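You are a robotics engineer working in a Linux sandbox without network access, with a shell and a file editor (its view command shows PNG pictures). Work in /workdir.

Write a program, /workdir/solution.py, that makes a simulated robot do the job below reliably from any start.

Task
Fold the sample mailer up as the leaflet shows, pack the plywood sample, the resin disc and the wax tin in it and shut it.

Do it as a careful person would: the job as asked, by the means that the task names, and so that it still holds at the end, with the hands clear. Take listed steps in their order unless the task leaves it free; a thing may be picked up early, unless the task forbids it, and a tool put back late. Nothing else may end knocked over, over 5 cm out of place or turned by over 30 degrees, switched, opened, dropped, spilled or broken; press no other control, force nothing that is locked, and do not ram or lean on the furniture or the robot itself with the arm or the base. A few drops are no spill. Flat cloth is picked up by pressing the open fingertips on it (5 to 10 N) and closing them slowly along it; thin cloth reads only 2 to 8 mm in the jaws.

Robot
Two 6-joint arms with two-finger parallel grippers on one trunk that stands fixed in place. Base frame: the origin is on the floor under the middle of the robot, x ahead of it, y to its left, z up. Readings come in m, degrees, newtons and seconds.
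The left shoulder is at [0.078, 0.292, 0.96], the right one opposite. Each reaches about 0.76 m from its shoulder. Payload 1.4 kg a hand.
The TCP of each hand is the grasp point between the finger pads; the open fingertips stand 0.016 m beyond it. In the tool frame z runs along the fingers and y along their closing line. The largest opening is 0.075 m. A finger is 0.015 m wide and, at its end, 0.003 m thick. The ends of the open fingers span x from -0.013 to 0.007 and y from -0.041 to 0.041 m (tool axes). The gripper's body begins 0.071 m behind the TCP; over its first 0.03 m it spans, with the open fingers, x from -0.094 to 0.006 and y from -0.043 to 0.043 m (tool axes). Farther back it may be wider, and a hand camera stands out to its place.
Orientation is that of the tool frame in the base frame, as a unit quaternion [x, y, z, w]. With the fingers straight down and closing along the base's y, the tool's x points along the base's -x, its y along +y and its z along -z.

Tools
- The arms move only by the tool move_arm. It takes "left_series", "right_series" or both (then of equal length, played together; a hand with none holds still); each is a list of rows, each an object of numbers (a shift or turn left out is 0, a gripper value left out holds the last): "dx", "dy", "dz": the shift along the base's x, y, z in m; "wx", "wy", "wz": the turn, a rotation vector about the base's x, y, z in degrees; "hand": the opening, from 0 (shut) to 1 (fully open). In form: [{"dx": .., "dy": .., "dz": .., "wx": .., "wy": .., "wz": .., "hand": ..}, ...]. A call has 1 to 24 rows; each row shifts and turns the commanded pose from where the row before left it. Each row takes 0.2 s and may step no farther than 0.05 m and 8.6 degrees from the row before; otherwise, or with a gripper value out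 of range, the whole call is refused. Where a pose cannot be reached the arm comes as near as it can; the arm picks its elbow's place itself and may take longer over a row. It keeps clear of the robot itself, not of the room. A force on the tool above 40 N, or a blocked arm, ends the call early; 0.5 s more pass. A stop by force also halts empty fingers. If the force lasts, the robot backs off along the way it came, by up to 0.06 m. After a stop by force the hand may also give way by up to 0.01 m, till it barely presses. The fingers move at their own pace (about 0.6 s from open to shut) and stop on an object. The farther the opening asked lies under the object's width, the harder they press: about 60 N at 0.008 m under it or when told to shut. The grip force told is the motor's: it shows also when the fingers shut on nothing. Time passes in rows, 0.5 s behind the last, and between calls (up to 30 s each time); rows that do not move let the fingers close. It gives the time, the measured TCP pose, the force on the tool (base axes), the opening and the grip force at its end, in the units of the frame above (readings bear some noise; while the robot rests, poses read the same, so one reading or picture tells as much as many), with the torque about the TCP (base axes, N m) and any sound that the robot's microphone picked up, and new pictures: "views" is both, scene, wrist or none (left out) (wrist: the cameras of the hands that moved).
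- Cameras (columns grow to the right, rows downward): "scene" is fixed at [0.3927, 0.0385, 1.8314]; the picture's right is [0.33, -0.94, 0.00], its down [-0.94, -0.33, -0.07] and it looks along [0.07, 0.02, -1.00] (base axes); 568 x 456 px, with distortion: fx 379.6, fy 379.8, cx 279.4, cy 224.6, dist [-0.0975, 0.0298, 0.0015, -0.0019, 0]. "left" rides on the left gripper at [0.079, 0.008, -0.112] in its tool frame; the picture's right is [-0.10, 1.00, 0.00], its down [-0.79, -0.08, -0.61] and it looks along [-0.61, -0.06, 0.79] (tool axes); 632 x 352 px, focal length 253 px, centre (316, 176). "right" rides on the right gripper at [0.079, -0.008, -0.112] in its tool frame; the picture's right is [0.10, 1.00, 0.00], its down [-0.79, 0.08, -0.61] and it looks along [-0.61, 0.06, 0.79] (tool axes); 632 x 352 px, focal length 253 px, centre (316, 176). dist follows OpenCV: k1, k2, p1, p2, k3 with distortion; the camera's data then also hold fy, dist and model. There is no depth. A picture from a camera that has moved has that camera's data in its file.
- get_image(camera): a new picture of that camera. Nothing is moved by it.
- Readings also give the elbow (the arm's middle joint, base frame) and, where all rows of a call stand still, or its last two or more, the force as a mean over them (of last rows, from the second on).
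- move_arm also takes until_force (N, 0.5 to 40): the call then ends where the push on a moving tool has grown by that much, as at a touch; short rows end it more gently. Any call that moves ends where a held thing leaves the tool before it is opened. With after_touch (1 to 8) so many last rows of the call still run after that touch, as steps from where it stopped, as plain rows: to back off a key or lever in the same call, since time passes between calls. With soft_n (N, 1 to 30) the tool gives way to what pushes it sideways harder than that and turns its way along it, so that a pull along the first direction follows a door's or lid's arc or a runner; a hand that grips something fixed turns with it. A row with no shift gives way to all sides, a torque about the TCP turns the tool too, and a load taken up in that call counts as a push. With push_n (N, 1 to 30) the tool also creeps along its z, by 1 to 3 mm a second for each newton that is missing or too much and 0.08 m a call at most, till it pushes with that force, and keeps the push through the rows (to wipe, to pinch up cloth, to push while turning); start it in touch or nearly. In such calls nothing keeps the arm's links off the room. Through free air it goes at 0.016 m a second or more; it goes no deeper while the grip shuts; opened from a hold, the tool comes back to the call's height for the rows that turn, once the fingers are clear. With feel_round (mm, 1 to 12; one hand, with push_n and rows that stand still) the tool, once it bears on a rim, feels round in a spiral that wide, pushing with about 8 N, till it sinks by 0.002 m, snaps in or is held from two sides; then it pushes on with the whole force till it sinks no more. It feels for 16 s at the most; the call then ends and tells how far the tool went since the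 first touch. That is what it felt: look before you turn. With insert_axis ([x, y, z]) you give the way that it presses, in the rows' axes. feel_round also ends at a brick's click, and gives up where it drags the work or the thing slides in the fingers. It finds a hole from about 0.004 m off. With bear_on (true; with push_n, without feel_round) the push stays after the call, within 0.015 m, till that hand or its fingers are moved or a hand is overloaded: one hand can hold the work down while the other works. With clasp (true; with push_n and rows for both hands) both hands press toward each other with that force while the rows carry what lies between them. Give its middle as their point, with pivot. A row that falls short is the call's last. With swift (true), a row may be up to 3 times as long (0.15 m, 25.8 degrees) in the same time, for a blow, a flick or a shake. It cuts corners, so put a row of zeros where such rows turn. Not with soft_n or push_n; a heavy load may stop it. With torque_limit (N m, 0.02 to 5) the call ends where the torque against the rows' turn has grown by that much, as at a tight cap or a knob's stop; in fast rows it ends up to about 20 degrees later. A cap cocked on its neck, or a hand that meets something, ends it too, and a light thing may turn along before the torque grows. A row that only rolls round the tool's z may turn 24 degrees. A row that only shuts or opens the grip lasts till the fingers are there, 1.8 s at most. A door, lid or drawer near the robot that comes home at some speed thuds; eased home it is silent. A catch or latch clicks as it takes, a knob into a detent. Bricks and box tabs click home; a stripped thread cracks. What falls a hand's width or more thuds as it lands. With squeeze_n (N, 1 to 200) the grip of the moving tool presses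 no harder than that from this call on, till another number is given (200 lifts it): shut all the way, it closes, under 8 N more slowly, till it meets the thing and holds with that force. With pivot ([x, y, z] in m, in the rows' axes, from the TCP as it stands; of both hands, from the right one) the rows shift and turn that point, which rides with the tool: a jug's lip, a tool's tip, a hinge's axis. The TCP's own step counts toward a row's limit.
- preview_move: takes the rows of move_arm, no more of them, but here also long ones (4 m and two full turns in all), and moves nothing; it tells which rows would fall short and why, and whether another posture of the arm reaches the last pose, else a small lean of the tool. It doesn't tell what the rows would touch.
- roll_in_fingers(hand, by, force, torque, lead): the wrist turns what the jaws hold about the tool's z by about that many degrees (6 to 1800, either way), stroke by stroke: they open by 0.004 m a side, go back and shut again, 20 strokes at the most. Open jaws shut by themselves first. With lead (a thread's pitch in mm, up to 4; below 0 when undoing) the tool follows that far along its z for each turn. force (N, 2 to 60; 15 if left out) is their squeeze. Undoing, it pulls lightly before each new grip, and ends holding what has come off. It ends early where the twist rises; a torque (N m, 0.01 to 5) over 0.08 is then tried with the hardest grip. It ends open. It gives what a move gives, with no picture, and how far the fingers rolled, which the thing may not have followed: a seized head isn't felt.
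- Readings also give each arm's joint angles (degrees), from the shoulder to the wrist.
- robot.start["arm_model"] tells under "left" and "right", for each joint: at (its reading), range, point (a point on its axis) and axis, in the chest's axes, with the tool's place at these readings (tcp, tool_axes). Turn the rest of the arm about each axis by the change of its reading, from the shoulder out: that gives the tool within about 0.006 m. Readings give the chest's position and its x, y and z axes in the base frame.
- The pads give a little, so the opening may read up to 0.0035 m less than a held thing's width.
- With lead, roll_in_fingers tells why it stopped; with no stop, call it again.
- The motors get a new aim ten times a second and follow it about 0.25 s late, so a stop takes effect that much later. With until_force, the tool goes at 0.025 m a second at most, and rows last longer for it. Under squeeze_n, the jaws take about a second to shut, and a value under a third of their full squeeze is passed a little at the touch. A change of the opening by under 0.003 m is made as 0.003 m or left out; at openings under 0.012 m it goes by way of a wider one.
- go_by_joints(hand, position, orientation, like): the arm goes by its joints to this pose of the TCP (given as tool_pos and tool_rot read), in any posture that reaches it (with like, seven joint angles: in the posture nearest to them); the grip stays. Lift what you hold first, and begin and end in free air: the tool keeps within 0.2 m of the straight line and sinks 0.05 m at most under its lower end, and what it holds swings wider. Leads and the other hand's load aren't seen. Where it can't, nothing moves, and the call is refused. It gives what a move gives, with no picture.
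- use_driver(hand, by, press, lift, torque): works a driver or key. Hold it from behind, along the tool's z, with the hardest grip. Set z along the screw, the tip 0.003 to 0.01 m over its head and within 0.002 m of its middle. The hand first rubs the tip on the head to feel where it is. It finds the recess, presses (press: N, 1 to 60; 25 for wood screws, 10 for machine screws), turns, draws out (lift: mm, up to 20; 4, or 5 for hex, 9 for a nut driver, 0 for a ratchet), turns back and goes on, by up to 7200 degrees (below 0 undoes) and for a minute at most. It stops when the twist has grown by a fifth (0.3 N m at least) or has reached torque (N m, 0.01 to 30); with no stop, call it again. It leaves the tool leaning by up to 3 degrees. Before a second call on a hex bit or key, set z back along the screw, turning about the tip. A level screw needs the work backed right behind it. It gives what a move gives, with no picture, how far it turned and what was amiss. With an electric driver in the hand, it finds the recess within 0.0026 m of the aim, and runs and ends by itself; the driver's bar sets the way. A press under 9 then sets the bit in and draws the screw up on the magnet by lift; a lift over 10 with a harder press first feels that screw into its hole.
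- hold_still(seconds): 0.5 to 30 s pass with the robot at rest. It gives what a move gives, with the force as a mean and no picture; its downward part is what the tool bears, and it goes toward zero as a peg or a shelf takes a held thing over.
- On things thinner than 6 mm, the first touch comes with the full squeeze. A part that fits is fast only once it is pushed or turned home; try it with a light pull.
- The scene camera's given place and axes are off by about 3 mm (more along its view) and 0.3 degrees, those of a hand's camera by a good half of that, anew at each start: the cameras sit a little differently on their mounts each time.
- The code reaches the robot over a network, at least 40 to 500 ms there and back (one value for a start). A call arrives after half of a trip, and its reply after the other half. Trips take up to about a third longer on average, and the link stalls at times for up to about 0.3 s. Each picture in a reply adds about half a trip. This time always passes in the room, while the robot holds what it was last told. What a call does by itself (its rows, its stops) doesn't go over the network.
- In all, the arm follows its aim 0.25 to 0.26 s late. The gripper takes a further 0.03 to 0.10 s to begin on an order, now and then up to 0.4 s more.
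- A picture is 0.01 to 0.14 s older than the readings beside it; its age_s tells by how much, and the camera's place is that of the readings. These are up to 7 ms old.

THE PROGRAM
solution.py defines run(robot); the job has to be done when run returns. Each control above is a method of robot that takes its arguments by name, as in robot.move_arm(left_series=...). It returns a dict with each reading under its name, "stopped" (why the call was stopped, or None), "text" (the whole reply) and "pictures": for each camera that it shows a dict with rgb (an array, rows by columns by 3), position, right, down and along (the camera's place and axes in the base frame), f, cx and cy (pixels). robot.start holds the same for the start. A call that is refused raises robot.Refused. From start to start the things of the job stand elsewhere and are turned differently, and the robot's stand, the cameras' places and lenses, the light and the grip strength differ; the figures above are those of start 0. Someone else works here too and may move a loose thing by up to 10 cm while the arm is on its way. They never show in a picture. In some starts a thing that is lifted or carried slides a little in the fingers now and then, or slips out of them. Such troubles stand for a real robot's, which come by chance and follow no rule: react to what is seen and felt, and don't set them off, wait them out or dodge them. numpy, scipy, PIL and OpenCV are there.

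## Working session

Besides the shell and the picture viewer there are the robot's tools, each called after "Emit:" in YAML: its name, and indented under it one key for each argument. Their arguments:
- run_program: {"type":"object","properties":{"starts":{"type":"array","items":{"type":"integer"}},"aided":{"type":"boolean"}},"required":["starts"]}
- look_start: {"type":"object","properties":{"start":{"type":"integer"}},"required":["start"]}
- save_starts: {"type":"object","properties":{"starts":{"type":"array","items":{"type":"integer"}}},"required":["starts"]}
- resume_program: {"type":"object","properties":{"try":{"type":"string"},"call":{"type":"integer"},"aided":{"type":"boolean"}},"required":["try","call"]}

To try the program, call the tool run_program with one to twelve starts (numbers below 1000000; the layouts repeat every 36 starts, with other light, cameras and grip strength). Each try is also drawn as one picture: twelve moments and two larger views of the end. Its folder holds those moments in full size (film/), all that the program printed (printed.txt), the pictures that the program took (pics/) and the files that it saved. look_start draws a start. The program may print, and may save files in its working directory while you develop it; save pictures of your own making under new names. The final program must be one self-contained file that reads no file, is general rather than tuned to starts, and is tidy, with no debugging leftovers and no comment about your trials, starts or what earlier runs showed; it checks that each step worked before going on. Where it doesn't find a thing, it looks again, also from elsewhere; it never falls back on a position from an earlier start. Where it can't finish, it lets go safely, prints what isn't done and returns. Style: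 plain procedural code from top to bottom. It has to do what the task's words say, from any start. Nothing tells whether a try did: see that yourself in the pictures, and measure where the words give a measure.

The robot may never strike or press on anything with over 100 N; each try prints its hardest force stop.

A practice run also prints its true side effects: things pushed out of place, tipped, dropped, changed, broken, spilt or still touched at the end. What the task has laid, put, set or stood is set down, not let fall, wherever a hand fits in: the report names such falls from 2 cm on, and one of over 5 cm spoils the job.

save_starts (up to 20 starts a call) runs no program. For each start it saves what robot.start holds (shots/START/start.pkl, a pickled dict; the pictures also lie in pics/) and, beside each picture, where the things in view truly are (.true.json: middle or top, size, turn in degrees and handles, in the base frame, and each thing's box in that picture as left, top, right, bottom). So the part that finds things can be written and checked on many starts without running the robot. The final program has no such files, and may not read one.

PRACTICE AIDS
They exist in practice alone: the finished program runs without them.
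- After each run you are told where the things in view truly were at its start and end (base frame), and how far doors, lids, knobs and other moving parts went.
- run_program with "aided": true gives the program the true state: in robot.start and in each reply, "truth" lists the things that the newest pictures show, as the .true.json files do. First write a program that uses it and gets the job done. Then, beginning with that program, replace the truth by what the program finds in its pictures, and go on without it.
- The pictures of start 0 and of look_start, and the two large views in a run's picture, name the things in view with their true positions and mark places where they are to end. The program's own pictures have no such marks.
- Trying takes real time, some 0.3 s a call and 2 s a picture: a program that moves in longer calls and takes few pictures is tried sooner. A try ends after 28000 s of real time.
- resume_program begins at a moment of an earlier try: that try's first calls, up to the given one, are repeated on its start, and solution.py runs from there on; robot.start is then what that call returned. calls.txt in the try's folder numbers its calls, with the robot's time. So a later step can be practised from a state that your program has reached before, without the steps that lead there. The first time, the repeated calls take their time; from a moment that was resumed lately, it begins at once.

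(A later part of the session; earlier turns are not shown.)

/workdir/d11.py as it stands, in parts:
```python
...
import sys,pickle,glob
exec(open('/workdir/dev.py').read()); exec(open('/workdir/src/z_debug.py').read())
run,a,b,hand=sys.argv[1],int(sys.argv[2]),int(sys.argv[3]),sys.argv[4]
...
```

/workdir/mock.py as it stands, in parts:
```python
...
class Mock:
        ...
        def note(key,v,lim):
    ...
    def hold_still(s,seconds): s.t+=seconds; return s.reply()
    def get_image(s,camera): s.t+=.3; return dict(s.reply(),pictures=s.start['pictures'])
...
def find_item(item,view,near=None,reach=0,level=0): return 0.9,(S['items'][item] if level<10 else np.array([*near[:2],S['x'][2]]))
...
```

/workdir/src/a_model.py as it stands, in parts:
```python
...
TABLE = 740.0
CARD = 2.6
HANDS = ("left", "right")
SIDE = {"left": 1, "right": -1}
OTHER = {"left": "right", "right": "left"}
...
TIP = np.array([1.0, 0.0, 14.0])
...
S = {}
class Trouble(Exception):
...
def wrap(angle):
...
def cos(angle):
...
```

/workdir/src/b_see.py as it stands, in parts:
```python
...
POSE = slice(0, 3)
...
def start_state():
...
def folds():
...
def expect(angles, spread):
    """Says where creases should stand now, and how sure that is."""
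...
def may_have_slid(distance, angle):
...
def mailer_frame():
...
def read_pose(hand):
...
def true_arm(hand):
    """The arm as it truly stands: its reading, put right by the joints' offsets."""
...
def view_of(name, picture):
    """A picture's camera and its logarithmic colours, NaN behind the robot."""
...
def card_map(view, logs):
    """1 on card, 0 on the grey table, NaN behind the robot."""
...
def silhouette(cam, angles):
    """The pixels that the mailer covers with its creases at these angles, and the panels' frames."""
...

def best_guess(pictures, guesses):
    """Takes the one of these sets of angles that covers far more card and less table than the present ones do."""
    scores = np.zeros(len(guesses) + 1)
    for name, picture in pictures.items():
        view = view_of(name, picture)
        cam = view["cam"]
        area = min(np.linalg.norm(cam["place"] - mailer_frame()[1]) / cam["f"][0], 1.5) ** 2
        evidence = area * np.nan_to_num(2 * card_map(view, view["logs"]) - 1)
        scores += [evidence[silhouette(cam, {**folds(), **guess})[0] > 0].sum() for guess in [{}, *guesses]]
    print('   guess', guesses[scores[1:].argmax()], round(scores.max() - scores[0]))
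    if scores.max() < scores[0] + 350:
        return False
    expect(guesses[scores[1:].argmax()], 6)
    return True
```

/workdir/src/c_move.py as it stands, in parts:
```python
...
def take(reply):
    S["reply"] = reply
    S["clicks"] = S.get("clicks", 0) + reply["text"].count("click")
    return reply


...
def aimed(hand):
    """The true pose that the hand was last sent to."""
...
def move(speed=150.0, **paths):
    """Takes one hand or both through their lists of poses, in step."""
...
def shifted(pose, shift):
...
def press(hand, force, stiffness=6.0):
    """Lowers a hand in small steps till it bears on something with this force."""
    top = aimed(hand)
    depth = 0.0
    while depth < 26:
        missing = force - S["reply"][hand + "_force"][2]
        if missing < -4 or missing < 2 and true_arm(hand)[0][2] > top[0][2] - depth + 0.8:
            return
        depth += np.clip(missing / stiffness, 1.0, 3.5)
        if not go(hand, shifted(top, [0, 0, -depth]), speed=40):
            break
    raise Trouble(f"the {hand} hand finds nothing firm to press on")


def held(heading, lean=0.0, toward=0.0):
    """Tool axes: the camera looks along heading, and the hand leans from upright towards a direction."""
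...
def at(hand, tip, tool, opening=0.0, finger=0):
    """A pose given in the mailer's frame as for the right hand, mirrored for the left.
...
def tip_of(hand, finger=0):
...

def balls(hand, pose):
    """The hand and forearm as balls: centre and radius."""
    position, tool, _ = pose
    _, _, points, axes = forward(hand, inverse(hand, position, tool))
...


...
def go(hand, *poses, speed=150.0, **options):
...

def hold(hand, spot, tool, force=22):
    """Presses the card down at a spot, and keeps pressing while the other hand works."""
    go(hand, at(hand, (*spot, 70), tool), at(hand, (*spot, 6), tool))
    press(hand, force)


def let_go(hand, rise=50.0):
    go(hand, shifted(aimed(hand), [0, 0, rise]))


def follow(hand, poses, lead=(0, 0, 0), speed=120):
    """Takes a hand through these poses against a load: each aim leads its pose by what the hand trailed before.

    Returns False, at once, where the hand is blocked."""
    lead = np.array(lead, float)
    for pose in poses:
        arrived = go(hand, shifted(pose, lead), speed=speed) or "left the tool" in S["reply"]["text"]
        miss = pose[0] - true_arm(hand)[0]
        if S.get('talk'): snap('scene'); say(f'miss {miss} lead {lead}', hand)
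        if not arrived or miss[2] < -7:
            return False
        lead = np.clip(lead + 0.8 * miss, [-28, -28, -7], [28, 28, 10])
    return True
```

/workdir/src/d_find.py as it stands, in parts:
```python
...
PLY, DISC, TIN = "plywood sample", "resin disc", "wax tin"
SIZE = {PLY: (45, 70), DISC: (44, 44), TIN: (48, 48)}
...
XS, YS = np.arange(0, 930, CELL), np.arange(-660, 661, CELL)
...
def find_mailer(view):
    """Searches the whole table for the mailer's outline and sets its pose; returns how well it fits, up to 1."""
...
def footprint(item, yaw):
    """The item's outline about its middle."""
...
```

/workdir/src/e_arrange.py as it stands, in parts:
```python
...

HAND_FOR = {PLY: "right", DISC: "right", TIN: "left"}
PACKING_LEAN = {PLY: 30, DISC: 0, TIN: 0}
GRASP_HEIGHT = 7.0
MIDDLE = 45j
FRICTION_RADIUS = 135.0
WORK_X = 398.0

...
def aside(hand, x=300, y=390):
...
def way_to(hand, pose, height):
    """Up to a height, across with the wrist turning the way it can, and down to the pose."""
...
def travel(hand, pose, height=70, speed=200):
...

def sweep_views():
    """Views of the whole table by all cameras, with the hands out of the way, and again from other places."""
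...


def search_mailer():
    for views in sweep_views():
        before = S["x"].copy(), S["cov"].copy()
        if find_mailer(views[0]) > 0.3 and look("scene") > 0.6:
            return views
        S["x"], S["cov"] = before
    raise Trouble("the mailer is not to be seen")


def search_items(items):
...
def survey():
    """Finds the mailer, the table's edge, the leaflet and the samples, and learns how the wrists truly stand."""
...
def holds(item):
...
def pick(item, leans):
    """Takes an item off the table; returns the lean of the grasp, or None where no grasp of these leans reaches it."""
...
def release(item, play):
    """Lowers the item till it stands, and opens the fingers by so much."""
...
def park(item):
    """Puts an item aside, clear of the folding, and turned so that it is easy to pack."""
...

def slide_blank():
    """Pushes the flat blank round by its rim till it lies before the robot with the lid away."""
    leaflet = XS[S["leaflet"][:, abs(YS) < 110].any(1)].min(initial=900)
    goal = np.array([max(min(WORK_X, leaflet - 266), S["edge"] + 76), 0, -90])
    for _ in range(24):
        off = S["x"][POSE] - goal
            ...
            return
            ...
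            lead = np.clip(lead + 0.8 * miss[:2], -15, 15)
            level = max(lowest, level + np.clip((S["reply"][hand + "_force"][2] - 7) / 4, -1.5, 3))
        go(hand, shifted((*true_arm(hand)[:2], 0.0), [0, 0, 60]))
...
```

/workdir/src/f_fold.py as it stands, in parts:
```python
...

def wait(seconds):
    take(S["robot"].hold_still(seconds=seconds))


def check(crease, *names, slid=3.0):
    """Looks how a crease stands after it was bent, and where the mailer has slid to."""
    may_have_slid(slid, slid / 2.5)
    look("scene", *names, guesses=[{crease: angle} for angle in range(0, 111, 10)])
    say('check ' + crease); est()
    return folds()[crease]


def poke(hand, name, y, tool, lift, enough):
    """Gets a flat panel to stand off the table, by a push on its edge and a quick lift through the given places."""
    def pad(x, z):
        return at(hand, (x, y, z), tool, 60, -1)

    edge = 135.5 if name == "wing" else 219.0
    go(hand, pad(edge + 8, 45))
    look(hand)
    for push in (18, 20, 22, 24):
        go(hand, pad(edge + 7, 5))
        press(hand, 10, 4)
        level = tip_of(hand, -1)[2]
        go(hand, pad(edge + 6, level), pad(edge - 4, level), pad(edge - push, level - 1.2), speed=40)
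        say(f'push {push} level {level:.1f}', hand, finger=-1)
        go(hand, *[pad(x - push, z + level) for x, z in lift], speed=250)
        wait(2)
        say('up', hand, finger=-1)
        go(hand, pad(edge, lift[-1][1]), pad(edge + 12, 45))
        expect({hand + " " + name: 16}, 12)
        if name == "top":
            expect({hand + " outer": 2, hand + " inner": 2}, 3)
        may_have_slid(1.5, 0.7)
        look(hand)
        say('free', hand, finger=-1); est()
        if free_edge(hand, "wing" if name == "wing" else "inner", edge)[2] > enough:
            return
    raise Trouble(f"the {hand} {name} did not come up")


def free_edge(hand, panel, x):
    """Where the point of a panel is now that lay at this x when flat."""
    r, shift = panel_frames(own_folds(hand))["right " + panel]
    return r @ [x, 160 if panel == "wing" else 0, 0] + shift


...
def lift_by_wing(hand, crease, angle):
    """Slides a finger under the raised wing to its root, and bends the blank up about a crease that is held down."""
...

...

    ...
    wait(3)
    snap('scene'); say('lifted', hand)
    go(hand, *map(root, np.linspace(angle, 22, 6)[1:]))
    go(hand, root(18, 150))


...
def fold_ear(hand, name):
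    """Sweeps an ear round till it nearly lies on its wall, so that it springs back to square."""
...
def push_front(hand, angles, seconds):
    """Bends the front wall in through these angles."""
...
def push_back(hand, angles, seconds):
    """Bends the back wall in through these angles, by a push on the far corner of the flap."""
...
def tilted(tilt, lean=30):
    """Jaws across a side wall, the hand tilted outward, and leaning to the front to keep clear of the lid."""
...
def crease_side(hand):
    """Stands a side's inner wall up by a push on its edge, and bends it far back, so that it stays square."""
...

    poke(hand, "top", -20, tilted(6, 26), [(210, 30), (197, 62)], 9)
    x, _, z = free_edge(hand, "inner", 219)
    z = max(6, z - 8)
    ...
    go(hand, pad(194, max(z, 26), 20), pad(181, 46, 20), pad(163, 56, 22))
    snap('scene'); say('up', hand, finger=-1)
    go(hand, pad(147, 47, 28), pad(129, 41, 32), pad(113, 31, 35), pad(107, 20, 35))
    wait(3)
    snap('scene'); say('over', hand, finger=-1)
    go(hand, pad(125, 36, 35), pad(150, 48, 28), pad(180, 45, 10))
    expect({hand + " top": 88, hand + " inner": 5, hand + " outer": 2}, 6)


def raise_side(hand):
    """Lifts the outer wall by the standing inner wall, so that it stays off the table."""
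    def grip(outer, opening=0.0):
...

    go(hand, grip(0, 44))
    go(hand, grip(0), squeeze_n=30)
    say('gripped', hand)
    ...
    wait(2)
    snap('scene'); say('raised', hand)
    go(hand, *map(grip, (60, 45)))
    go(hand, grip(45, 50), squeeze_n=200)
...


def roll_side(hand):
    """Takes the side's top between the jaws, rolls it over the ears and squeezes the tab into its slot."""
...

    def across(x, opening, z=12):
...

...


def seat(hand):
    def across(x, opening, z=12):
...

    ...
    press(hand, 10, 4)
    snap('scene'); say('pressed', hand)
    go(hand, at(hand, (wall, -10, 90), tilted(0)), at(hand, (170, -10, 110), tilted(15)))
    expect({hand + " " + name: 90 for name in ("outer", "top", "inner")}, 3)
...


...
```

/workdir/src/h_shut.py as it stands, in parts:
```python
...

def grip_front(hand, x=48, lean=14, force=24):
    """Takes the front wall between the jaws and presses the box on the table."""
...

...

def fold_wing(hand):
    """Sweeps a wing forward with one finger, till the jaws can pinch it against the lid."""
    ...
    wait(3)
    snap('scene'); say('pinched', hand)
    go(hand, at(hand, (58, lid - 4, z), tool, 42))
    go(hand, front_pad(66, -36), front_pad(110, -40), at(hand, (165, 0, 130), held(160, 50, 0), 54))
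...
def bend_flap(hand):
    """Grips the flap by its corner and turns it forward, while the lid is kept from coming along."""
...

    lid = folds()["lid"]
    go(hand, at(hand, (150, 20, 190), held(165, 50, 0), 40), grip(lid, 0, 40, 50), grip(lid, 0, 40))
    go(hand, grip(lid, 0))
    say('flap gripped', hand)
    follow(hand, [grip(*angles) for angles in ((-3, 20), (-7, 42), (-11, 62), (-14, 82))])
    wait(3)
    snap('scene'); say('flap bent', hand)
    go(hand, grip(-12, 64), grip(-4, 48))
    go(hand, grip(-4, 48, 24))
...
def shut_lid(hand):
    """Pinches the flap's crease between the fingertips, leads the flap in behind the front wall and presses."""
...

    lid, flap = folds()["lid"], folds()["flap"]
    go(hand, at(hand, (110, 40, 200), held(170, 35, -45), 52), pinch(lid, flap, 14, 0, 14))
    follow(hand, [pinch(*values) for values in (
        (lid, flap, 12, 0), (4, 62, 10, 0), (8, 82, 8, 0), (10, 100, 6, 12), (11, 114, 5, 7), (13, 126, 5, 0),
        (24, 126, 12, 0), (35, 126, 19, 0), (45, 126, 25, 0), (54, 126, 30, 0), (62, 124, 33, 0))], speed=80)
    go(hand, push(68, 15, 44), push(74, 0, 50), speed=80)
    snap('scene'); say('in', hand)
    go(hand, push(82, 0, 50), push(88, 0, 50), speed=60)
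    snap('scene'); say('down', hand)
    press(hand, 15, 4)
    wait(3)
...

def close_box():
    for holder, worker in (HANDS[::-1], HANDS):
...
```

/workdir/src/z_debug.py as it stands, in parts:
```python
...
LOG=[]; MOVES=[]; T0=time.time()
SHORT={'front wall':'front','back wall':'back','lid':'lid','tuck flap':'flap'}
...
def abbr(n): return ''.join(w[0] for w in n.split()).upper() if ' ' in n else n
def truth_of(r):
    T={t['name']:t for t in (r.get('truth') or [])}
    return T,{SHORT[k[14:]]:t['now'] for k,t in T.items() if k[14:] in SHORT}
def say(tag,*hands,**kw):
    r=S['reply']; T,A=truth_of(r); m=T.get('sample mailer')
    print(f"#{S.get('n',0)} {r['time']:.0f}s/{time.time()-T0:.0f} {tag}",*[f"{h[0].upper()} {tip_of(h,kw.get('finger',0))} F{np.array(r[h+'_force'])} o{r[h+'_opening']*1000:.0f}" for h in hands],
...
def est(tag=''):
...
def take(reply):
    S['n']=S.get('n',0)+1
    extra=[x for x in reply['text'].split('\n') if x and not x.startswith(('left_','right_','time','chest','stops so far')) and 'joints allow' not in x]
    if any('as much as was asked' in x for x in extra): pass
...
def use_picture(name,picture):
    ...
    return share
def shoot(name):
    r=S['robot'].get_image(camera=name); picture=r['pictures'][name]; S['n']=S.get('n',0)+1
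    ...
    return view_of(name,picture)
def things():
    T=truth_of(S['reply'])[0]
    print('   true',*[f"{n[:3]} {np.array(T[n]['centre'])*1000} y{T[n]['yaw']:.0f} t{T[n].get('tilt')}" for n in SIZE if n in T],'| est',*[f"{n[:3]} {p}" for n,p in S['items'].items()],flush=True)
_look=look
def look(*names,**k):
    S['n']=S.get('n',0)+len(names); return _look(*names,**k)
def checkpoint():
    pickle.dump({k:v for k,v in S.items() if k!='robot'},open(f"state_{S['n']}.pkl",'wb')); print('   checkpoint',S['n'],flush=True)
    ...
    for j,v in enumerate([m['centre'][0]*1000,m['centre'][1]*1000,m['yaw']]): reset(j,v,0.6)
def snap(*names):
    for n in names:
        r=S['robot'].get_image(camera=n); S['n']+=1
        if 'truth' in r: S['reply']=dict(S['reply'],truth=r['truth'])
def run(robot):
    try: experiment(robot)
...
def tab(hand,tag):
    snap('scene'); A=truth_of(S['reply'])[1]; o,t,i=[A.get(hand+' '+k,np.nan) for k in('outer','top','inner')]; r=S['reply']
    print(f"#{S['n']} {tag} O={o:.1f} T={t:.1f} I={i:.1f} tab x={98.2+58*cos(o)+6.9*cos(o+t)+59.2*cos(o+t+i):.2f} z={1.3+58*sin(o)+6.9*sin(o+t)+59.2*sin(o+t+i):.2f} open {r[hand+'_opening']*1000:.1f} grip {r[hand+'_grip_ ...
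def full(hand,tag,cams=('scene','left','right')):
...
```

View /workdir/v/a.png

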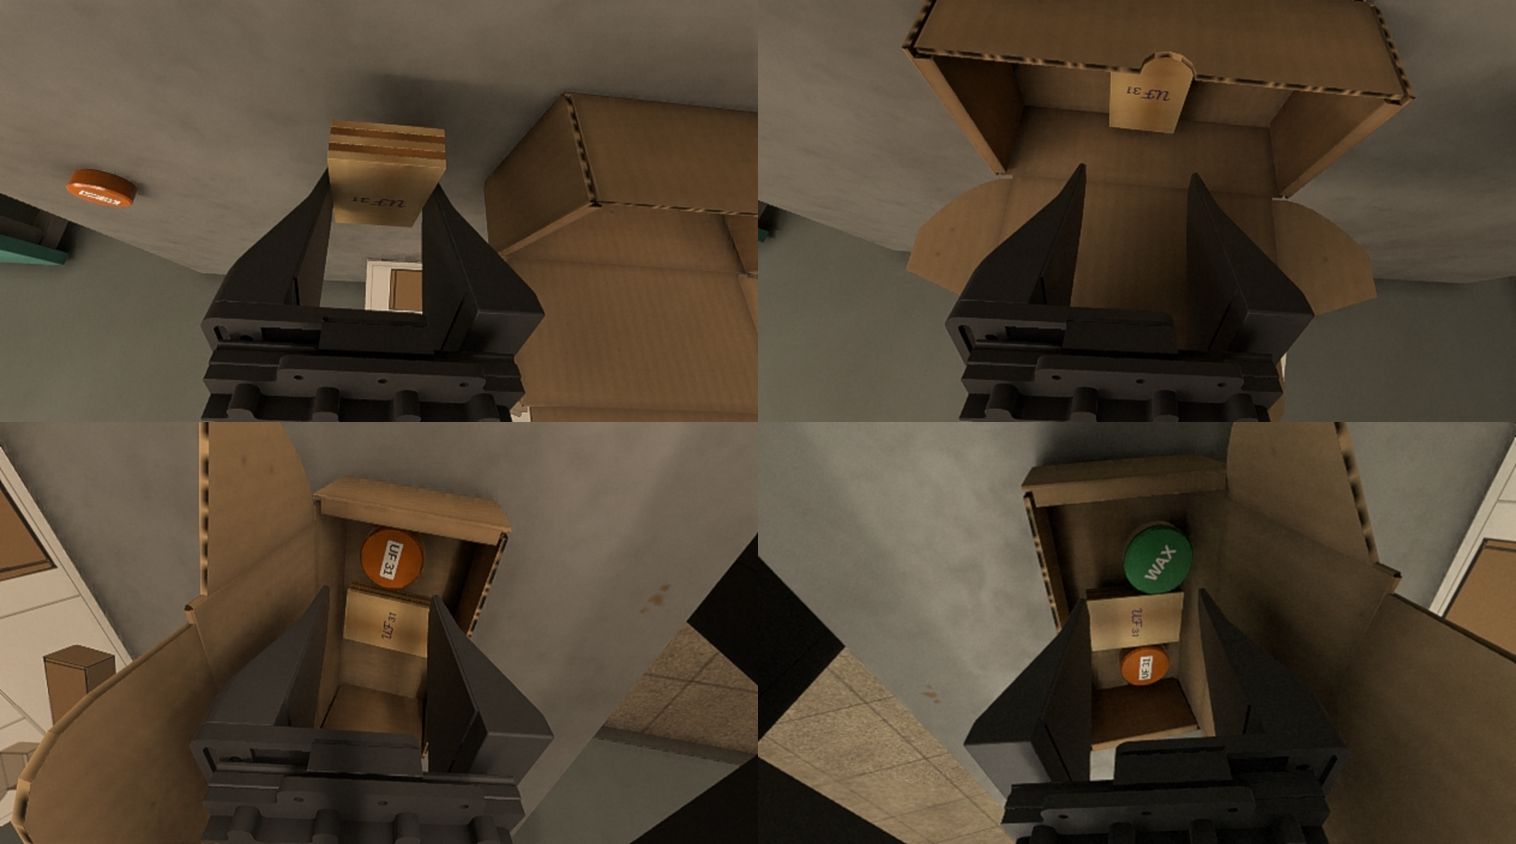

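```bash
cd /workdir && cp -r src src_v060 && python3 - <<'E'
import re
def sub(path, old, new):
    s=open(path).read(); assert s.count(old)==1,(path,old,s.count(old)); open(path,'w').write(s.replace(old,new))
def between(path, a, b, new):
    s=open(path).read(); i=s.index(a); j=s.index(b,i) if b else len(s); open(path,'w').write(s[:i]+new+s[j:])

# ---- seeing
between('src/b_see.py','def best_guess(',None,'''def best_guess(pictures, guesses):
    """The one of these sets of angles that covers far more card and less table than the present ones do, if any."""
    scores = np.zeros(len(guesses) + 1)
    for name, picture in pictures.items():
        view = view_of(name, picture)
        cam = view["cam"]
        area = min(np.linalg.norm(cam["place"] - mailer_frame()[1]) / cam["f"][0], 1.5) ** 2
        evidence = area * np.nan_to_num(2 * card_map(view, view["logs"]) - 1)
        scores += [evidence[silhouette(cam, {**folds(), **guess})[0] > 0].sum() for guess in [{}, *guesses]]
    if scores.max() > scores[0] + 350:
        note('guess', guesses[scores[1:].argmax()], round(scores.max() - scores[0]))
        return guesses[scores[1:].argmax()]
    return None


def belief():
    return {"x": S["x"].copy(), "cov": S["cov"].copy()}


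def use_pictures(pictures, guesses):
    """Refines the state from several pictures; says which share of the outline was matched in the first."""
    before = belief()
    shares = [use_picture(name, picture) for name, picture in pictures.items()]
    guess = guesses and best_guess(pictures, guesses)
    if guess:
        S.update(before)
        expect(guess, 6)
        shares = [use_picture(name, picture) for name, picture in pictures.items()]
    return shares[0]


def photo(name):
    reply = S["robot"].get_image(camera=name)
    S["clicks"] += reply["text"].count("click")
    return reply["pictures"][name]


def shoot(name):
    return view_of(name, photo(name))


def look(*names, guesses=()):
    """Takes new pictures and refines the state from them; returns the share of outline matched in the first.

    guesses are the ways in which creases may stand if the last step went wrong. A mailer that is not where it
    was is sought all over the table."""
    pictures, before = {name: photo(name) for name in names}, belief()
    share = use_pictures(pictures, guesses)
    if names[0] != "scene" and share < 0.6:
        S.update(before)
        may_have_slid(6, 2)
        return look("scene", *names, guesses=guesses)
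    if names[0] == "scene" and share < 0.8:
        near = belief()
        S.update(before)
        if find_mailer(view_of("scene", pictures["scene"])) > 0.3:
            anew = use_pictures(pictures, guesses)
            note('sought', S["x"][POSE], round(anew, 2), 'near', near["x"][POSE], round(share, 2))
            if anew > share + 0.1:
                return anew
        S.update(near)
    return share
''')
between('src/c_move.py','def look(','def balls(','')
sub('src/c_move.py','S["clicks"] = S.get("clicks", 0) + reply["text"].count("click")','S["clicks"] += reply["text"].count("click")')
sub('src/c_move.py',"        if S.get('talk'): snap('scene'); say(f'miss {miss} lead {lead}', hand)\n",'')
between('src/c_move.py','def hold(','def let_go(','''def hold(hand, spot, tool, force=22):
    """Presses the card down at a spot, and keeps pressing while the other hand works."""
    for _ in range(3):
        place = at(hand, (*spot, 6), tool)[0]
        go(hand, at(hand, (*spot, 70), tool))
        may_have_slid(1, 0.5)
        look(hand)
        if np.linalg.norm(at(hand, (*spot, 6), tool)[0] - place) < 10:
            break
        let_go(hand, 40)
    go(hand, at(hand, (*spot, 6), tool))
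    press(hand, force)


def wait(seconds):
    take(S["robot"].hold_still(seconds=seconds))


def lift_force(hand):
    return S["reply"][hand + "_force"][2]


''')
sub('src/c_move.py','missing = force - S["reply"][hand + "_force"][2]','missing = force - lift_force(hand)')

# ---- arranging
between('src/e_arrange.py','def shoot(','def sweep_views(','')
sub('src/e_arrange.py','''HAND_FOR = {PLY: "right", DISC: "right", TIN: "left"}
PACKING_LEAN = {PLY: 30, DISC: 0, TIN: 0}
''','''HAND_FOR = {PLY: "right", DISC: "right", TIN: "left"}
PACKING_LEAN = {PLY: 31, DISC: 39, TIN: 25}
''')
sub('src/e_arrange.py','WORK_X = 398.0','WORK_X = 392.0')
sub('src/e_arrange.py','''        before = S["x"].copy(), S["cov"].copy()
        if find_mailer(views[0]) > 0.3 and look("scene") > 0.6:
            return views
        S["x"], S["cov"] = before
''','''        before = belief()
        if find_mailer(views[0]) > 0.3 and look("scene") > 0.6:
            return views
        S.update(before)
''')
sub('src/e_arrange.py','S["edge"] + 76), 0, -90])','S["edge"] + 92), 0, -90])')
sub('src/e_arrange.py','(S["reply"][hand + "_force"][2] - 7) / 4','(lift_force(hand) - 7) / 4')

# ---- folding
f='src/f_fold.py'
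between(f,'def wait(','def free_edge(','''def check(crease, *names, slid=3.0):
    """Looks how a crease stands after it was bent, and where the mailer has slid to."""
    may_have_slid(slid, slid / 2.5)
    look("scene", *names, guesses=[{crease: angle} for angle in range(0, 111, 10)])
    say('check ' + crease); est()
    return folds()[crease]


def stand_by(**places):
    """Takes the hands to places beside the mailer, each given as for at(), and makes sure how the mailer lies."""
    for _ in range(5):
        before = S["x"][POSE].copy()
        move(220, **{hand: way_to(hand, at(hand, *place), 110) for hand, place in places.items()})
        may_have_slid(2, 1)
        if look("scene", *HANDS) < 0.55:
            search_mailer()
        elif not put_right() and abs(S["x"][POSE] - before).max() < 15:
            return
    raise Trouble("the mailer does not stay where the hands can work on it")


def put_right():
    """Moves a mailer that has strayed back to where both hands can work on it; says whether it did."""
    goal = np.array([max(WORK_X, S["edge"] + 60), 0, -90])
    off = S["x"][POSE] - goal
    astray = abs(off[1]) > 55 or abs(off[2]) > 11
    if folds()["front"] < 15:
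        if astray or abs(S["x"][0] - blank_goal()[0]) > 20:
            slide_blank()
            return True
    elif folds()["front"] < 55:
        if abs(off[0]) > 15:
            shove_blank(-off[0])
            return True
    elif astray or not 376 < S["x"][0] < max(428, goal[0] + 16):
        slide_box(goal)
        return True
    return False


def shove_blank(way):
    """Shoves the blank away from the chest, or towards it, by the edges of both side walls."""
    sense = np.sign(way)
    tool, ahead = held(70, 14, 60) if way > 0 else held(90, 30, -90), mailer_frame()[0] @ [0, sense, 0]
    move(**{hand: way_to(hand, at(hand, (190, -60 * sense, 7), tool), 100) for hand in HANDS})
    for hand in HANDS:
        press(hand, 8, 3)
    move(60, **{hand: [shifted(aimed(hand), ahead * (abs(way) + 14) - [0, 0, 2])] for hand in HANDS})
    move(**{hand: [shifted(aimed(hand), -28 * ahead + [0, 0, rise]) for rise in (5, 100)] for hand in HANDS})
    S["x"][0] += way
    check("front", *HANDS, slid=8)


def grip_front(hand, force=24):
    """Takes the front wall between the jaws and presses the box on the table."""
    tool, y = held(180, 14, 0), -47.5 - 42 * cos(folds()["front"])
    go(hand, at(hand, (63, y - 12, 100), tool, 36), at(hand, (56, y, 72), tool, 36), at(hand, (48, y, 38), tool, 36))
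    go(hand, at(hand, (48, y, 38), tool))
    press(hand, force, 5)
    say('front gripped', hand)


def free_front(hand):
    go(hand, shifted(aimed(hand), [0, 0, true_arm(hand)[0][2] - aimed(hand)[0][2]]))
    go(hand, (*aimed(hand)[:2], 30))
    let_go(hand, 55)


def slide_box(goal):
    """Slides the box to a pose by its front wall."""
    hand = "left" if S["x"][1] > 0 else "right"
    move(220, **{OTHER[hand]: way_to(OTHER[hand], aside(OTHER[hand]), 130),
                 hand: way_to(hand, at(hand, (165, -50, 130), held(160, 20, 0), 36), 130)})
    grip_front(hand, 5)
    tip = tip_of(hand)
    S["x"][POSE] = goal
    go(hand, at(hand, tip, held(180, 14, 0)), speed=50)
    free_front(hand)
    go(hand, at(hand, (165, -50, 130), held(160, 20, 0), 36))
    check("front", hand, slid=8)


def poke(hand, name, y, tool, pushes, lift, enough):
    """Gets a flat panel to stand off the table, by a push on its edge and a quick lift through two places."""
    def pad(x, z):
        return at(hand, (x, y, z), tool, 60, -1)

    edge = 135.5 if name == "wing" else 219.0
    go(hand, pad(edge + 8, 45))
    look(hand)
    for push in pushes:
        go(hand, pad(edge + 7, 5))
        press(hand, 10, 4)
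        touch = level = tip_of(hand, -1)[2]
        for depth in (-5, 5, 13, push - 5, push):
            go(hand, pad(edge - depth, level), speed=40)
            level = max(touch - 2.5, level + np.clip((lift_force(hand) - 7) / 5, -1, 2.5))
        say(f'push {push} touch {touch:.1f} level {level:.1f}', hand, finger=-1)
        go(hand, pad(lift[0][0] - push, lift[0][1] + touch), pad(lift[1][0], lift[1][1] + touch), speed=250)
        wait(2)
        say('up', hand, finger=-1)
        go(hand, pad(edge, lift[1][1]), pad(edge + 12, 45))
        expect({hand + " " + name: 16}, 12)
        if name == "top":
            expect({hand + " outer": 2, hand + " inner": 2}, 3)
        may_have_slid(1.5, 0.7)
        look(hand)
        say('free', hand, finger=-1); est()
        if free_edge(hand, "wing" if name == "wing" else "inner", edge)[2] > enough:
            return
    raise Trouble(f"the {hand} {name} does not come up")


''')
sub(f,'''    poke(hand, "top", -20, tilted(6, 26), [(210, 30), (197, 62)], 9)
    x, _, z''','''    if free_edge(hand, "inner", 219)[2] < 14:
        poke(hand, "top", -20, tilted(6, 26), (24, 26, 28, 28, 30, 32), [(210, 30), (175, 62)], 9)
    x, _, z''')
sub(f,"    snap('scene'); say('up', hand, finger=-1)\n",'')
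sub(f,"    snap('scene'); say('over', hand, finger=-1)\n","    say('over', hand, finger=-1)\n")
sub(f,'pad(150, 48, 28), pad(180, 45, 10))','pad(150, 48, 28), pad(180, 45, 10), pad(195, 100, 10))')
sub(f,'    go(hand, grip(0, 44))\n','    go(hand, shifted(grip(0, 44), [0, 0, 60]), grip(0, 44))\n')
sub(f,"    snap('scene'); say('raised', hand)\n","    say('raised', hand)\n")
sub(f,"    snap('scene'); say('lifted', hand)\n","    say('lifted', hand)\n")
between(f,'def roll_side(',None,'''def across(hand, x, z, opening=0.0):
    return at(hand, (x, 0, z), tilted(0, 32), opening)


def roll_side(hand):
    """Takes the side's top between the jaws, rolls it over the ears and squeezes it; False where it is blocked."""
    def jaws(x, z, tilt, opening):
        return at(hand, (x, np.interp(z, [10, 38], [0, -8]) if tilt < 10 else -8 - tilt / 6, z),
                  tilted(tilt, 32 - tilt / 7), opening, -1)

    go(hand, jaws(215, 50, 52, 54), jaws(176, 18, 52, 54), jaws(150, 15, 52, 54))
    say('before', hand, finger=-1)
    if not follow(hand, [jaws(*values) for values in (
            (134, 28, 52, 54), (115, 43, 52, 54), (100, 48, 50, 54), (99, 48, 38, 54), (100, 44, 20, 52),
            (102, 38, 2, 48), (103, 24, 0, 44), (103, 12, 0, 40))]):
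        say('BLOCKED', hand, finger=-1)
        go(hand, across(hand, 100, 95, 54))
        return False
    go(hand, across(hand, 89, 12, 30))
    go(hand, across(hand, 89, 12), squeeze_n=200)
    go(hand, across(hand, 94, 12))
    tab(hand, 'squeezed')
    return True


def seat_tab(hand):
    """Draws the squeezed inner wall down, and presses on its top, till its tab clicks into the slot."""
    clicks, wall = S["clicks"], tip_of(hand)[0]
    go(hand, across(hand, wall, 12, 20))
    for squeeze in (17, 17, 24):
        if S["clicks"] > clicks:
            break
        go(hand, across(hand, wall, 30, 20))
        go(hand, across(hand, wall, 30), squeeze_n=squeeze)
        for z in (24, 18, 12, 7):
            if not go(hand, across(hand, wall, z), speed=35) or lift_force(hand) > 27:
                break
        tab(hand, f'dragged {squeeze}')
        go(hand, across(hand, wall, max(z, tip_of(hand)[2])))
        go(hand, (*aimed(hand)[:2], 20))
    go(hand, across(hand, wall, 20, 30), squeeze_n=200)
    tab(hand, 'open')
    go(hand, at(hand, (wall, -7, 78), tilted(0), 30), at(hand, (wall - 4, -7, 78), tilted(0)))
    go(hand, at(hand, (wall - 4, -7, 64), tilted(0)))
    press(hand, 11, 4)
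    tab(hand, 'pressed')
    go(hand, at(hand, (wall - 2, -10, 90), tilted(0)))


def lift_walls(holder, worker):
    """Gives the front and back creases a first bend, lifting the blank by a wing of the lid."""
    pressing, poking = held(120, 24, -45), held(90, 22, -77)
    stand_by(**{holder: ((90, 90, 110), pressing, 60), worker: ((170, 130, 100), poking, 60)})
    hold(holder, (58, 128), pressing)
    poke(worker, "wing", 166, poking, (22, 23, 25, 25, 27, 29), [(130, 22), (101, 36)], 19)
    for crease, y, spot, tool, angle, enough in (("front", -46.5, (-10, -59), held(175, 16, -40), 74, 22),
                                                 ("back", 46.5, (45, 20), held(180, 34, -15), 87, 35)):
        for more in (0, 5, 9):
            go(holder, shifted(aimed(holder), [0, 0, 50]), at(holder, (50, 20, 90), tool))
            hold(holder, spot, tool, 20)
            may_have_slid(2, 1)
            look(worker)
            lift_by_wing(worker, y, angle + more)
            go(holder, shifted(aimed(holder), [0, 0, 12]), speed=15)
            move(**{holder: [shifted(aimed(holder), [0, 0, 50])],
                    worker: [at(worker, (190, 90, 120), held(85, 30, -12))]})
            expect({crease: enough + 7, worker + " wing": 32}, 6)
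            if check(crease, holder, worker, slid=10 if crease == "front" else 4) > enough:
                break
        else:
            raise Trouble(f"the {crease} wall does not lift")


def stand_walls(holder, worker):
    """Bends the front wall and then the back wall far in, so that they spring back upright."""
    for _ in range(3):
        stand_by(**{holder: ((150, 0, 100), held(160, 30, 0)), worker: ((190, -20, 110), held(130, 33, 0))})
        hold(holder, (45, 22), held(180, 30, 0), 30)
        go(worker, at(worker, (110, -112, 90), held(180, 36, 0)))
        may_have_slid(2, 1)
        look(worker)
        start = folds()["front"]
        push_front(worker, [start + 6, *[a for a in (48, 62, 77, 92, 107, 122, 136, 148, 150) if a > start + 10]], 8)
        let_go(holder, 70)
        if check("front", worker) > 75:
            break
    else:
        raise Trouble("the front wall does not stand")
    for _ in range(3):
        stand_by(**{holder: ((150, 15, 110), held(120, 30, -5)), worker: ((200, -20, 120), held(130, 36, 0))})
        hold(holder, (150, 25), held(90, 30, -5), 28)
        start = folds()["back"]
        push_back(worker, [start + 10, *[a for a in (70, 90, 108, 124, 136, 143) if a > start + 15]], 8)
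        let_go(holder, 70)
        if check("back", holder) > 74:
            return
    raise Trouble("the back wall does not stand")


def hold_bottom(holder, worker):
    """Presses the box down from inside, at the end that is not worked on."""
    tool = held(90, 31, -65)
    stand_by(**{holder: ((190, -20, 110), tool), worker: ((200, 0, 110), held(60, 35, -10))})
    go(holder, at(holder, (60, -8, 105), tool))
    hold(holder, (48, -2), tool, 25)
    may_have_slid(1, 0.5)


def leave_bottom(holder):
    tool = held(90, 31, -65)
    go(holder, at(holder, (50, -4, 30), tool), at(holder, (60, -10, 105), tool), at(holder, (190, -20, 110), tool))


def fold_ears(worker):
    hold_bottom(OTHER[worker], worker)
    for name in ("back ear", "front ear"):
        for _ in range(3):
            fold_ear(worker, name)
            expect({wall: folds()[wall] for wall in ("front", "back")}, 4)
            if check(worker + " " + name, worker, slid=1) > 72:
                break
        else:
            raise Trouble(f"the {worker} {name} does not stay in")
    go(worker, at(worker, (200, 0, 110), held(60, 35, -10)))
    leave_bottom(OTHER[worker])


def square_walls(worker):
    """Nudges the front and back walls upright again, so that the ears lie where the side walls will come."""
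    go(worker, at(worker, (200, 0, 130), held(70, 38, -10)))
    push_back(worker, (78, 88, 92), 1.5)
    go(worker, at(worker, (200, 0, 130), held(120, 38, 0)), at(worker, (130, -90, 110), held(180, 38, 0)))
    push_front(worker, (82, 89, 92), 1.5)
    go(worker, at(worker, (200, -40, 110), held(130, 20, 0)))
    say('squared')


def check_side(hand):
    """Looks how far a side has got: the angles of its outer wall and its top."""
    names = [hand + " " + name for name in ("outer", "top", "inner")]
    go(hand, at(hand, (190, -15, 110), tilted(15), 60))
    may_have_slid(1.5, 0.7)
    look(hand, "scene", guesses=[dict(zip(names, angles)) for angles in (
        (0, 0, 0), (2, 25, 4), (2, 55, 5), (2, 88, 5), (20, 75, 3), (45, 55, 3), (46, 58, 58), (89, 72, 104))])
    say('side'); est()
    return folds()[names[0]], folds()[names[1]]


def lock_side(worker):
    """Stands a side's outer wall up and rolls its inner wall in; says whether the tab has clicked."""
    def of(*names):
        return [worker + " " + name for name in names]

    hold_bottom(OTHER[worker], worker)
    clicks, rolls = S["clicks"], 0
    for _ in range(7):
        outer, top = check_side(worker)
        if outer < 28 and top < 62:
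            crease_side(worker)
            continue
        if not S["locked"] and (outer < 28 or rolls):
            square_walls(worker)
        if outer < 28:
            raise_side(worker)
            continue
        rolls += 1
        if roll_side(worker):
            seat_tab(worker)
        expect(dict(zip(of("outer", "top", "inner"), (89, 72, 104))), 8)
        if S["clicks"] > clicks or rolls == 2:
            break
    if S["clicks"] > clicks:
        S["locked"].append(worker)
        expect(dict.fromkeys(of("outer", "top", "inner", "front ear", "back ear"), 90), 2)
        expect({"front": 88, "back": 87.5}, 2)
        go(worker, at(worker, (170, -10, 110), tilted(15)))
    else:
        check_side(worker)
    leave_bottom(OTHER[worker])
    may_have_slid(4, 1.5)
    expect({hand + " wing": folds()[hand + " wing"] for hand in HANDS}, 6)
    look("scene", *HANDS)
    say(f'locked {S["locked"]}'); est()


def lock_sides():
    """Locks both sides. One that will not click is tried again after the other, which squares the walls."""
    for worker in HANDS * 3:
        if worker not in S["locked"]:
            lock_side(worker)
    if len(S["locked"]) < 2:
        raise Trouble("a side wall's tab does not click into its slot")
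''')
sub(f,'''    """Stands a side's outer wall up and rolls its inner wall in; says whether the tab has clicked."""''','''    """Stands a side's outer wall up and rolls its inner wall in, till the tab clicks or two tries have failed."""''')
sub('src/e_arrange.py','''def slide_blank():
    """Pushes the flat blank round by its rim till it lies before the robot with the lid away."""
    leaflet = XS[S["leaflet"][:, abs(YS) < 110].any(1)].min(initial=900)
    goal = np.array([max(min(WORK_X, leaflet - 266), S["edge"] + 92), 0, -90])
''','''def blank_goal():
    """The pose for the flat blank: before the robot with the lid away, between the table's edge and the leaflet."""
    leaflet = XS[S["leaflet"][:, abs(YS) < 110].any(1)].min(initial=900)
    return np.array([max(min(WORK_X, leaflet - 266), S["edge"] + 92), 0, -90])


def slide_blank():
    """Pushes the flat blank by its rim till it lies at its goal."""
    goal = blank_goal()
''')
E
cat > src/g_pack.py <<'E'


# ---------------------------------------------------------------- packing

PLACE_IN_BOX = {PLY: (54, 1), DISC: (-55, 19), TIN: (-7, -10)}


def in_box(place):
    """A place on the table, with its yaw, in the mailer's frame."""
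    r, origin = mailer_frame()
    return np.array([*(r.T @ ([*place[:2], TABLE] - origin))[:2], wrap(2 * (place[2] - S["x"][POSE][2])) / 2])


def look_in_box(hand, items):
    """Looks into the box from its end, and notes where these items lie in it, as far as they are seen there."""
    travel(hand, at(hand, (55, -25, 100), held(180, 10, -80), 70), 100)
    may_have_slid(2, 1)
    look(hand)
    view = shoot(hand)
    for item in items:
        score, place = find_item(item, view, mailer_frame()[1], 75, CARD)
        say(f'in box {item} {score:.2f} {in_box(place)}')
        if score > 0.45 and (abs(in_box(place)[:2]) < (80, 35)).all():
            S["packed"][item] = in_box(place)
    things()
    go(hand, at(hand, (190, -30, 110), held(130, 20, -45), 70))


def place_for(item):
    """The place in the box, near the usual one, where the item and the fingers keep clear of what lies there."""
    half = SIZE[item][0] / 2
    outline = np.vstack([footprint(item, 0), [[s * (half + 8), y] for s in (1, -1) for y in (-10, 8)]])
    others = [np.float32(footprint(other, yaw) + [x, y]) for other, (x, y, yaw) in S["packed"].items()]

    def merit(place):
        room = [-cv2.pointPolygonTest(other, tuple(point), True) for other in others for point in outline + place]
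        return min([5, *room]) - 0.04 * np.linalg.norm(place - np.array(PLACE_IN_BOX[item]))

    ys = [y for y in range(-13, 20) if SIZE[item][1] / 2 - 37 <= y <= 41 - SIZE[item][1] / 2]
    return max([PLACE_IN_BOX[item], *[(x, y) for x in range(-55, 56, 2) for y in ys[::2]]], key=merit)


def put_in(item):
    """Carries the item in the hand into the box and sets it down; False if it slips on the way."""
    hand, lean = HAND_FOR[item], PACKING_LEAN[item]
    travel(hand, at(hand, (300, -18, 36), tilted(0, lean)), 36, 150)
    go(hand, at(hand, (185, -18, 36), tilted(0, lean)))
    may_have_slid(2, 1)
    look(hand)
    if not holds(item):
        return False
    tip = true_arm(hand)[0] + true_arm(hand)[1] @ TIP
    score, place = find_item(item, shoot(hand), tip, 24, tip[2] - TABLE - GRASP_HEIGHT)
    off = (in_box(place) - in_box(tip))[1] * (score > 0.35)
    say(f'in hand {item} {score:.2f} {off:.1f}', hand); things()
    if abs(off) > 12:
        return False
    x, y = np.array(place_for(item)) * [-SIDE[hand], 1] - [0, off]
    tool = tilted(-np.sign(x) * np.interp(abs(x), [30, 54], [0, 11]), lean)
    go(hand, at(hand, (160, -18, 86), tool), at(hand, (x, -12, 86), tool))
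    for shift in (0, 4, -4, 7):
        go(hand, at(hand, (x + shift, y, 76), tool))
        if not holds(item):
            return False
        follow(hand, [at(hand, (x + shift, y, z), tool) for z in (56, 36, 24, 16)], speed=70)
        say(f'lowered at {x + shift:.0f} {y:.0f}', hand)
        if tip_of(hand)[2] < 21:
            break
    release(item, 6)
    say('released', hand)
    x, y, _ = tip_of(hand)
    S["packed"][item] = np.array([-SIDE[hand] * x, y + off, 0])
    opening = aimed(hand)[2]
    go(hand, at(hand, (x, y, 45), tool, opening), at(hand, (x, y - 4, 90), tool, opening), speed=90)
    go(hand, at(hand, (max(x, 30), -15, 100), tilted(0, 25), opening))
    return True


def set_down(item):
    """Puts an item that is still in the hand on the table beside the box."""
    hand = HAND_FOR[item]
    if holds(item):
        travel(hand, at(hand, (300, -18, GRASP_HEIGHT + 8), tilted(0, PACKING_LEAN[item])), 36, 150)
        release(item, 20)
        let_go(hand, 55)
    go(hand, (*aimed(hand)[:2], 75), squeeze_n=200)


def pack(item):
    hand = HAND_FOR[item]
    for _ in range(6):
        if pick(item, [PACKING_LEAN[item]]) is None:
            park(item)
            continue
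        if not put_in(item):
            set_down(item)
        look_in_box(hand, [*S["packed"], item])
        if item in S["packed"]:
            del S["items"][item]
            go(hand, aside(hand), speed=250)
            return
        search_items([item])
    raise Trouble(f"the {item} cannot be packed")
E
python3 - <<'E'
def sub(path, old, new):
    s=open(path).read(); assert s.count(old)==1,(path,old,s.count(old)); open(path,'w').write(s.replace(old,new))
def between(path, a, b, new):
    s=open(path).read(); i=s.index(a); j=s.index(b,i) if b else len(s); open(path,'w').write(s[:i]+new+s[j:])
f='/workdir/src/h_shut.py'
between(f,'def grip_front(','def fold_wing(','')
sub(f,"    snap('scene'); say('pinched', hand)\n","    say('pinched', hand)\n")
sub(f,"    snap('scene'); say('flap bent', hand)\n","    say('flap bent', hand)\n")
sub(f,"    snap('scene'); say('in', hand)\n","    say('in', hand)\n")
sub(f,"    snap('scene'); say('down', hand)\n","    say('down', hand)\n")
sub(f,"    snap('scene'); say('pressed', hand)\n","    say('pressed', hand)\n")
sub(f,'''    lid = folds()["lid"]
    go(hand, at(hand, (150, 20, 190), held(165, 50, 0), 40), grip(lid, 0, 40, 50), grip(lid, 0, 40))
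    go(hand, grip(lid, 0))
''','''    lid, flap = folds()["lid"], folds()["flap"]
    go(hand, at(hand, (150, 20, 190), held(165, 50, 0), 40), grip(lid, flap, 40, 50), grip(lid, flap, 40))
    go(hand, grip(lid, flap))
''')
sub(f,'((-3, 20), (-7, 42), (-11, 62), (-14, 82))])','((-3, 20), (-7, 42), (-11, 62), (-14, 82)) if angles[1] > flap])')
between(f,'def close_box(',None,'''def fold_wings_and_flap():
    beside = ((165, -40, 130), held(160, 30, 0), 30)
    for holder, worker in (HANDS[::-1], HANDS):
        stand_by(left=beside, right=beside)
        grip_front(holder)
        for _ in range(3):
            fold_wing(worker)
            if check(worker + " wing", worker) > 85:
                break
        else:
            raise Trouble(f"the {worker} wing does not stay in")
        free_front(holder)
    for _ in range(3):
        stand_by(left=beside, right=beside)
        grip_front("left")
        bend_flap("right")
        free_front("left")
        go("left", at("left", (190, -40, 130), held(150, 30, 0), 60))
        if check("flap", *HANDS, slid=4) > 32:
            return
    raise Trouble("the flap does not stay bent")


def shut_box():
    for _ in range(3):
        shut_lid("right")
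        expect({"lid": 91, "flap": 88, "back": 91}, 4)
        move(200, **{hand: way_to(hand, at(hand, (190, -20, 130), held(160, 30, 0), 60), 130) for hand in HANDS})
        may_have_slid(6, 3)
        look("scene", *HANDS, guesses=[{"lid": lid, "flap": flap} for lid in range(0, 81, 10) for flap in (45, 75)])
        say('shut'); est()
        if folds()["lid"] > 84:
            return
    raise Trouble("the lid does not stay shut")
''')
E
cat > src/y_main.py <<'E'


# ---------------------------------------------------------------- the job

def begin(robot):
    start_state()
    S.update(robot=robot, reply=robot.start, items={}, packed={}, locked=[], clicks=0)
    S["sent"] = {hand: (*read_pose(hand), 75.0) for hand in HANDS}


def arrange():
    survey()
    note('edge', S['edge']); say('surveyed'); est(); things()
    for item in sorted(SIZE, key=lambda item: S["items"][item][0]):
        if abs(S["items"][item][1]) < 350:
            park(item)
    slide_blank()
    say('placed'); est(); things()


def pack_all():
    for item in SIZE:
        pack(item)


def withdraw():
    move(200, **{hand: way_to(hand, aside(hand), 130) for hand in HANDS})


STAGES = [arrange, lambda: lift_walls("right", "left"), lambda: stand_walls("right", "left"),
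          lambda: fold_ears("left"), lambda: fold_ears("right"), lock_sides, pack_all, fold_wings_and_flap, shut_box,
          withdraw]
E
python3 - <<'E'
def between(path, a, b, new):
    s=open(path).read(); i=s.index(a); j=s.index(b,i) if b else len(s); open(path,'w').write(s[:i]+new+s[j:])
f='/workdir/src/z_debug.py'
between(f,'def shoot(','def things(','''def note(*a): print('   ',*a,flush=True)
def merge(r):
    """keeps the newest truth of each thing"""
    if r.get('truth'):
        for t in r['truth']: S.setdefault('T',{})[t['name']]=(S['n'],t)
def photo(name):
    r=S['robot'].get_image(camera=name); S['n']=S.get('n',0)+1; merge(r)
    if 'click' in r['text']: print('   !! click in picture'); S['clicks']+=r['text'].count('click')
    return r['pictures'][name]
def shoot(name):
    picture=photo(name)
    LOG.append(dict(n=S['n'],name=name,picture=picture,reply={k:v for k,v in S['reply'].items() if k!='pictures'},x=S['x'].copy(),shot=True,grey=dict(S['grey'])))
    return view_of(name,picture)
''')
between(f,'_look=look','def checkpoint(','')
between(f,'def truth_of(','def say(','''def truth_of(r):
    T={k:t for k,(n,t) in S.get('T',{}).items() if n>S['n']-3}
    T.update({t['name']:t for t in (r.get('truth') or []) if t['name'] not in T or S.get('last',0)>=S['T'][t['name']][0]})
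    return T,{SHORT[k[14:]]:t['now'] for k,t in T.items() if k[14:] in SHORT}
''')
between(f,'def snap(','def run(','''def snap(*names):
    for n in names: photo(n)
''')
s=open(f).read()
s=s.replace("    S['n']=S.get('n',0)+1\n    extra=","    S['n']=S['last']=S.get('n',0)+1\n    extra=")
s=s.replace('''    snap('scene'); A=truth_of(S['reply'])[1]; o,t,i=[A.get(hand+' '+k,np.nan) for k in('outer','top','inner')]; r=S['reply']
    print(f"#{S['n']} {tag} O={o:.1f} T={t:.1f} I={i:.1f} tab x''','''    A=truth_of(S['reply'])[1]; o,t,i=[A.get(hand+' '+k,np.nan) for k in('outer','top','inner')]; r=S['reply']
    print(f"#{S['n']} {tag} fr={A.get('front',np.nan):.1f} bk={A.get('back',np.nan):.1f} O={o:.1f} T={t:.1f} I={i:.1f} tab x''')
open(f,'w').write(s)
E
cat > exp.py <<'E'


def experiment(robot):
    begin(robot)
    for k,stage in enumerate(STAGES):
        print('== stage',k); stage(); checkpoint()
E
./build.sh exp.py; grep -n "def truth_of" -A8 src/z_debug.py
```

```text
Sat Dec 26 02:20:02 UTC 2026
9:def truth_of(r):
10-    T={k:t for k,(n,t) in S.get('T',{}).items() if n>S['n']-3}
11-    T.update({t['name']:t for t in (r.get('truth') or []) if t['name'] not in T or S.get('last',0)>=S['T'][t['name']][0]})
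12-    return T,{SHORT[k[14:]]:t['now'] for k,t in T.items() if k[14:] in SHORT}
13-def say(tag,*hands,**kw):
14-    r=S['reply']; T,A=truth_of(r); m=T.get('sample mailer')
15-    print(f"#{S.get('n',0)} {r['time']:.0f}s/{time.time()-T0:.0f} {tag}",*[f"{h[0].upper()} {tip_of(h,kw.get('finger',0))} F{np.array(r[h+'_force'])} o{r[h+'_opening']*1000:.0f}" for h in hands],
16-          ' '.join(f"{abbr(k)}={A[k]:.1f}" for k in CREASES if k in A and abs(A[k])>=0.3), (f"M{np.array(m['centre'])*1000} {m['yaw']:.0f} t{m['tilt']}" if m else ''),flush=True)
17-def est(tag=''):
```

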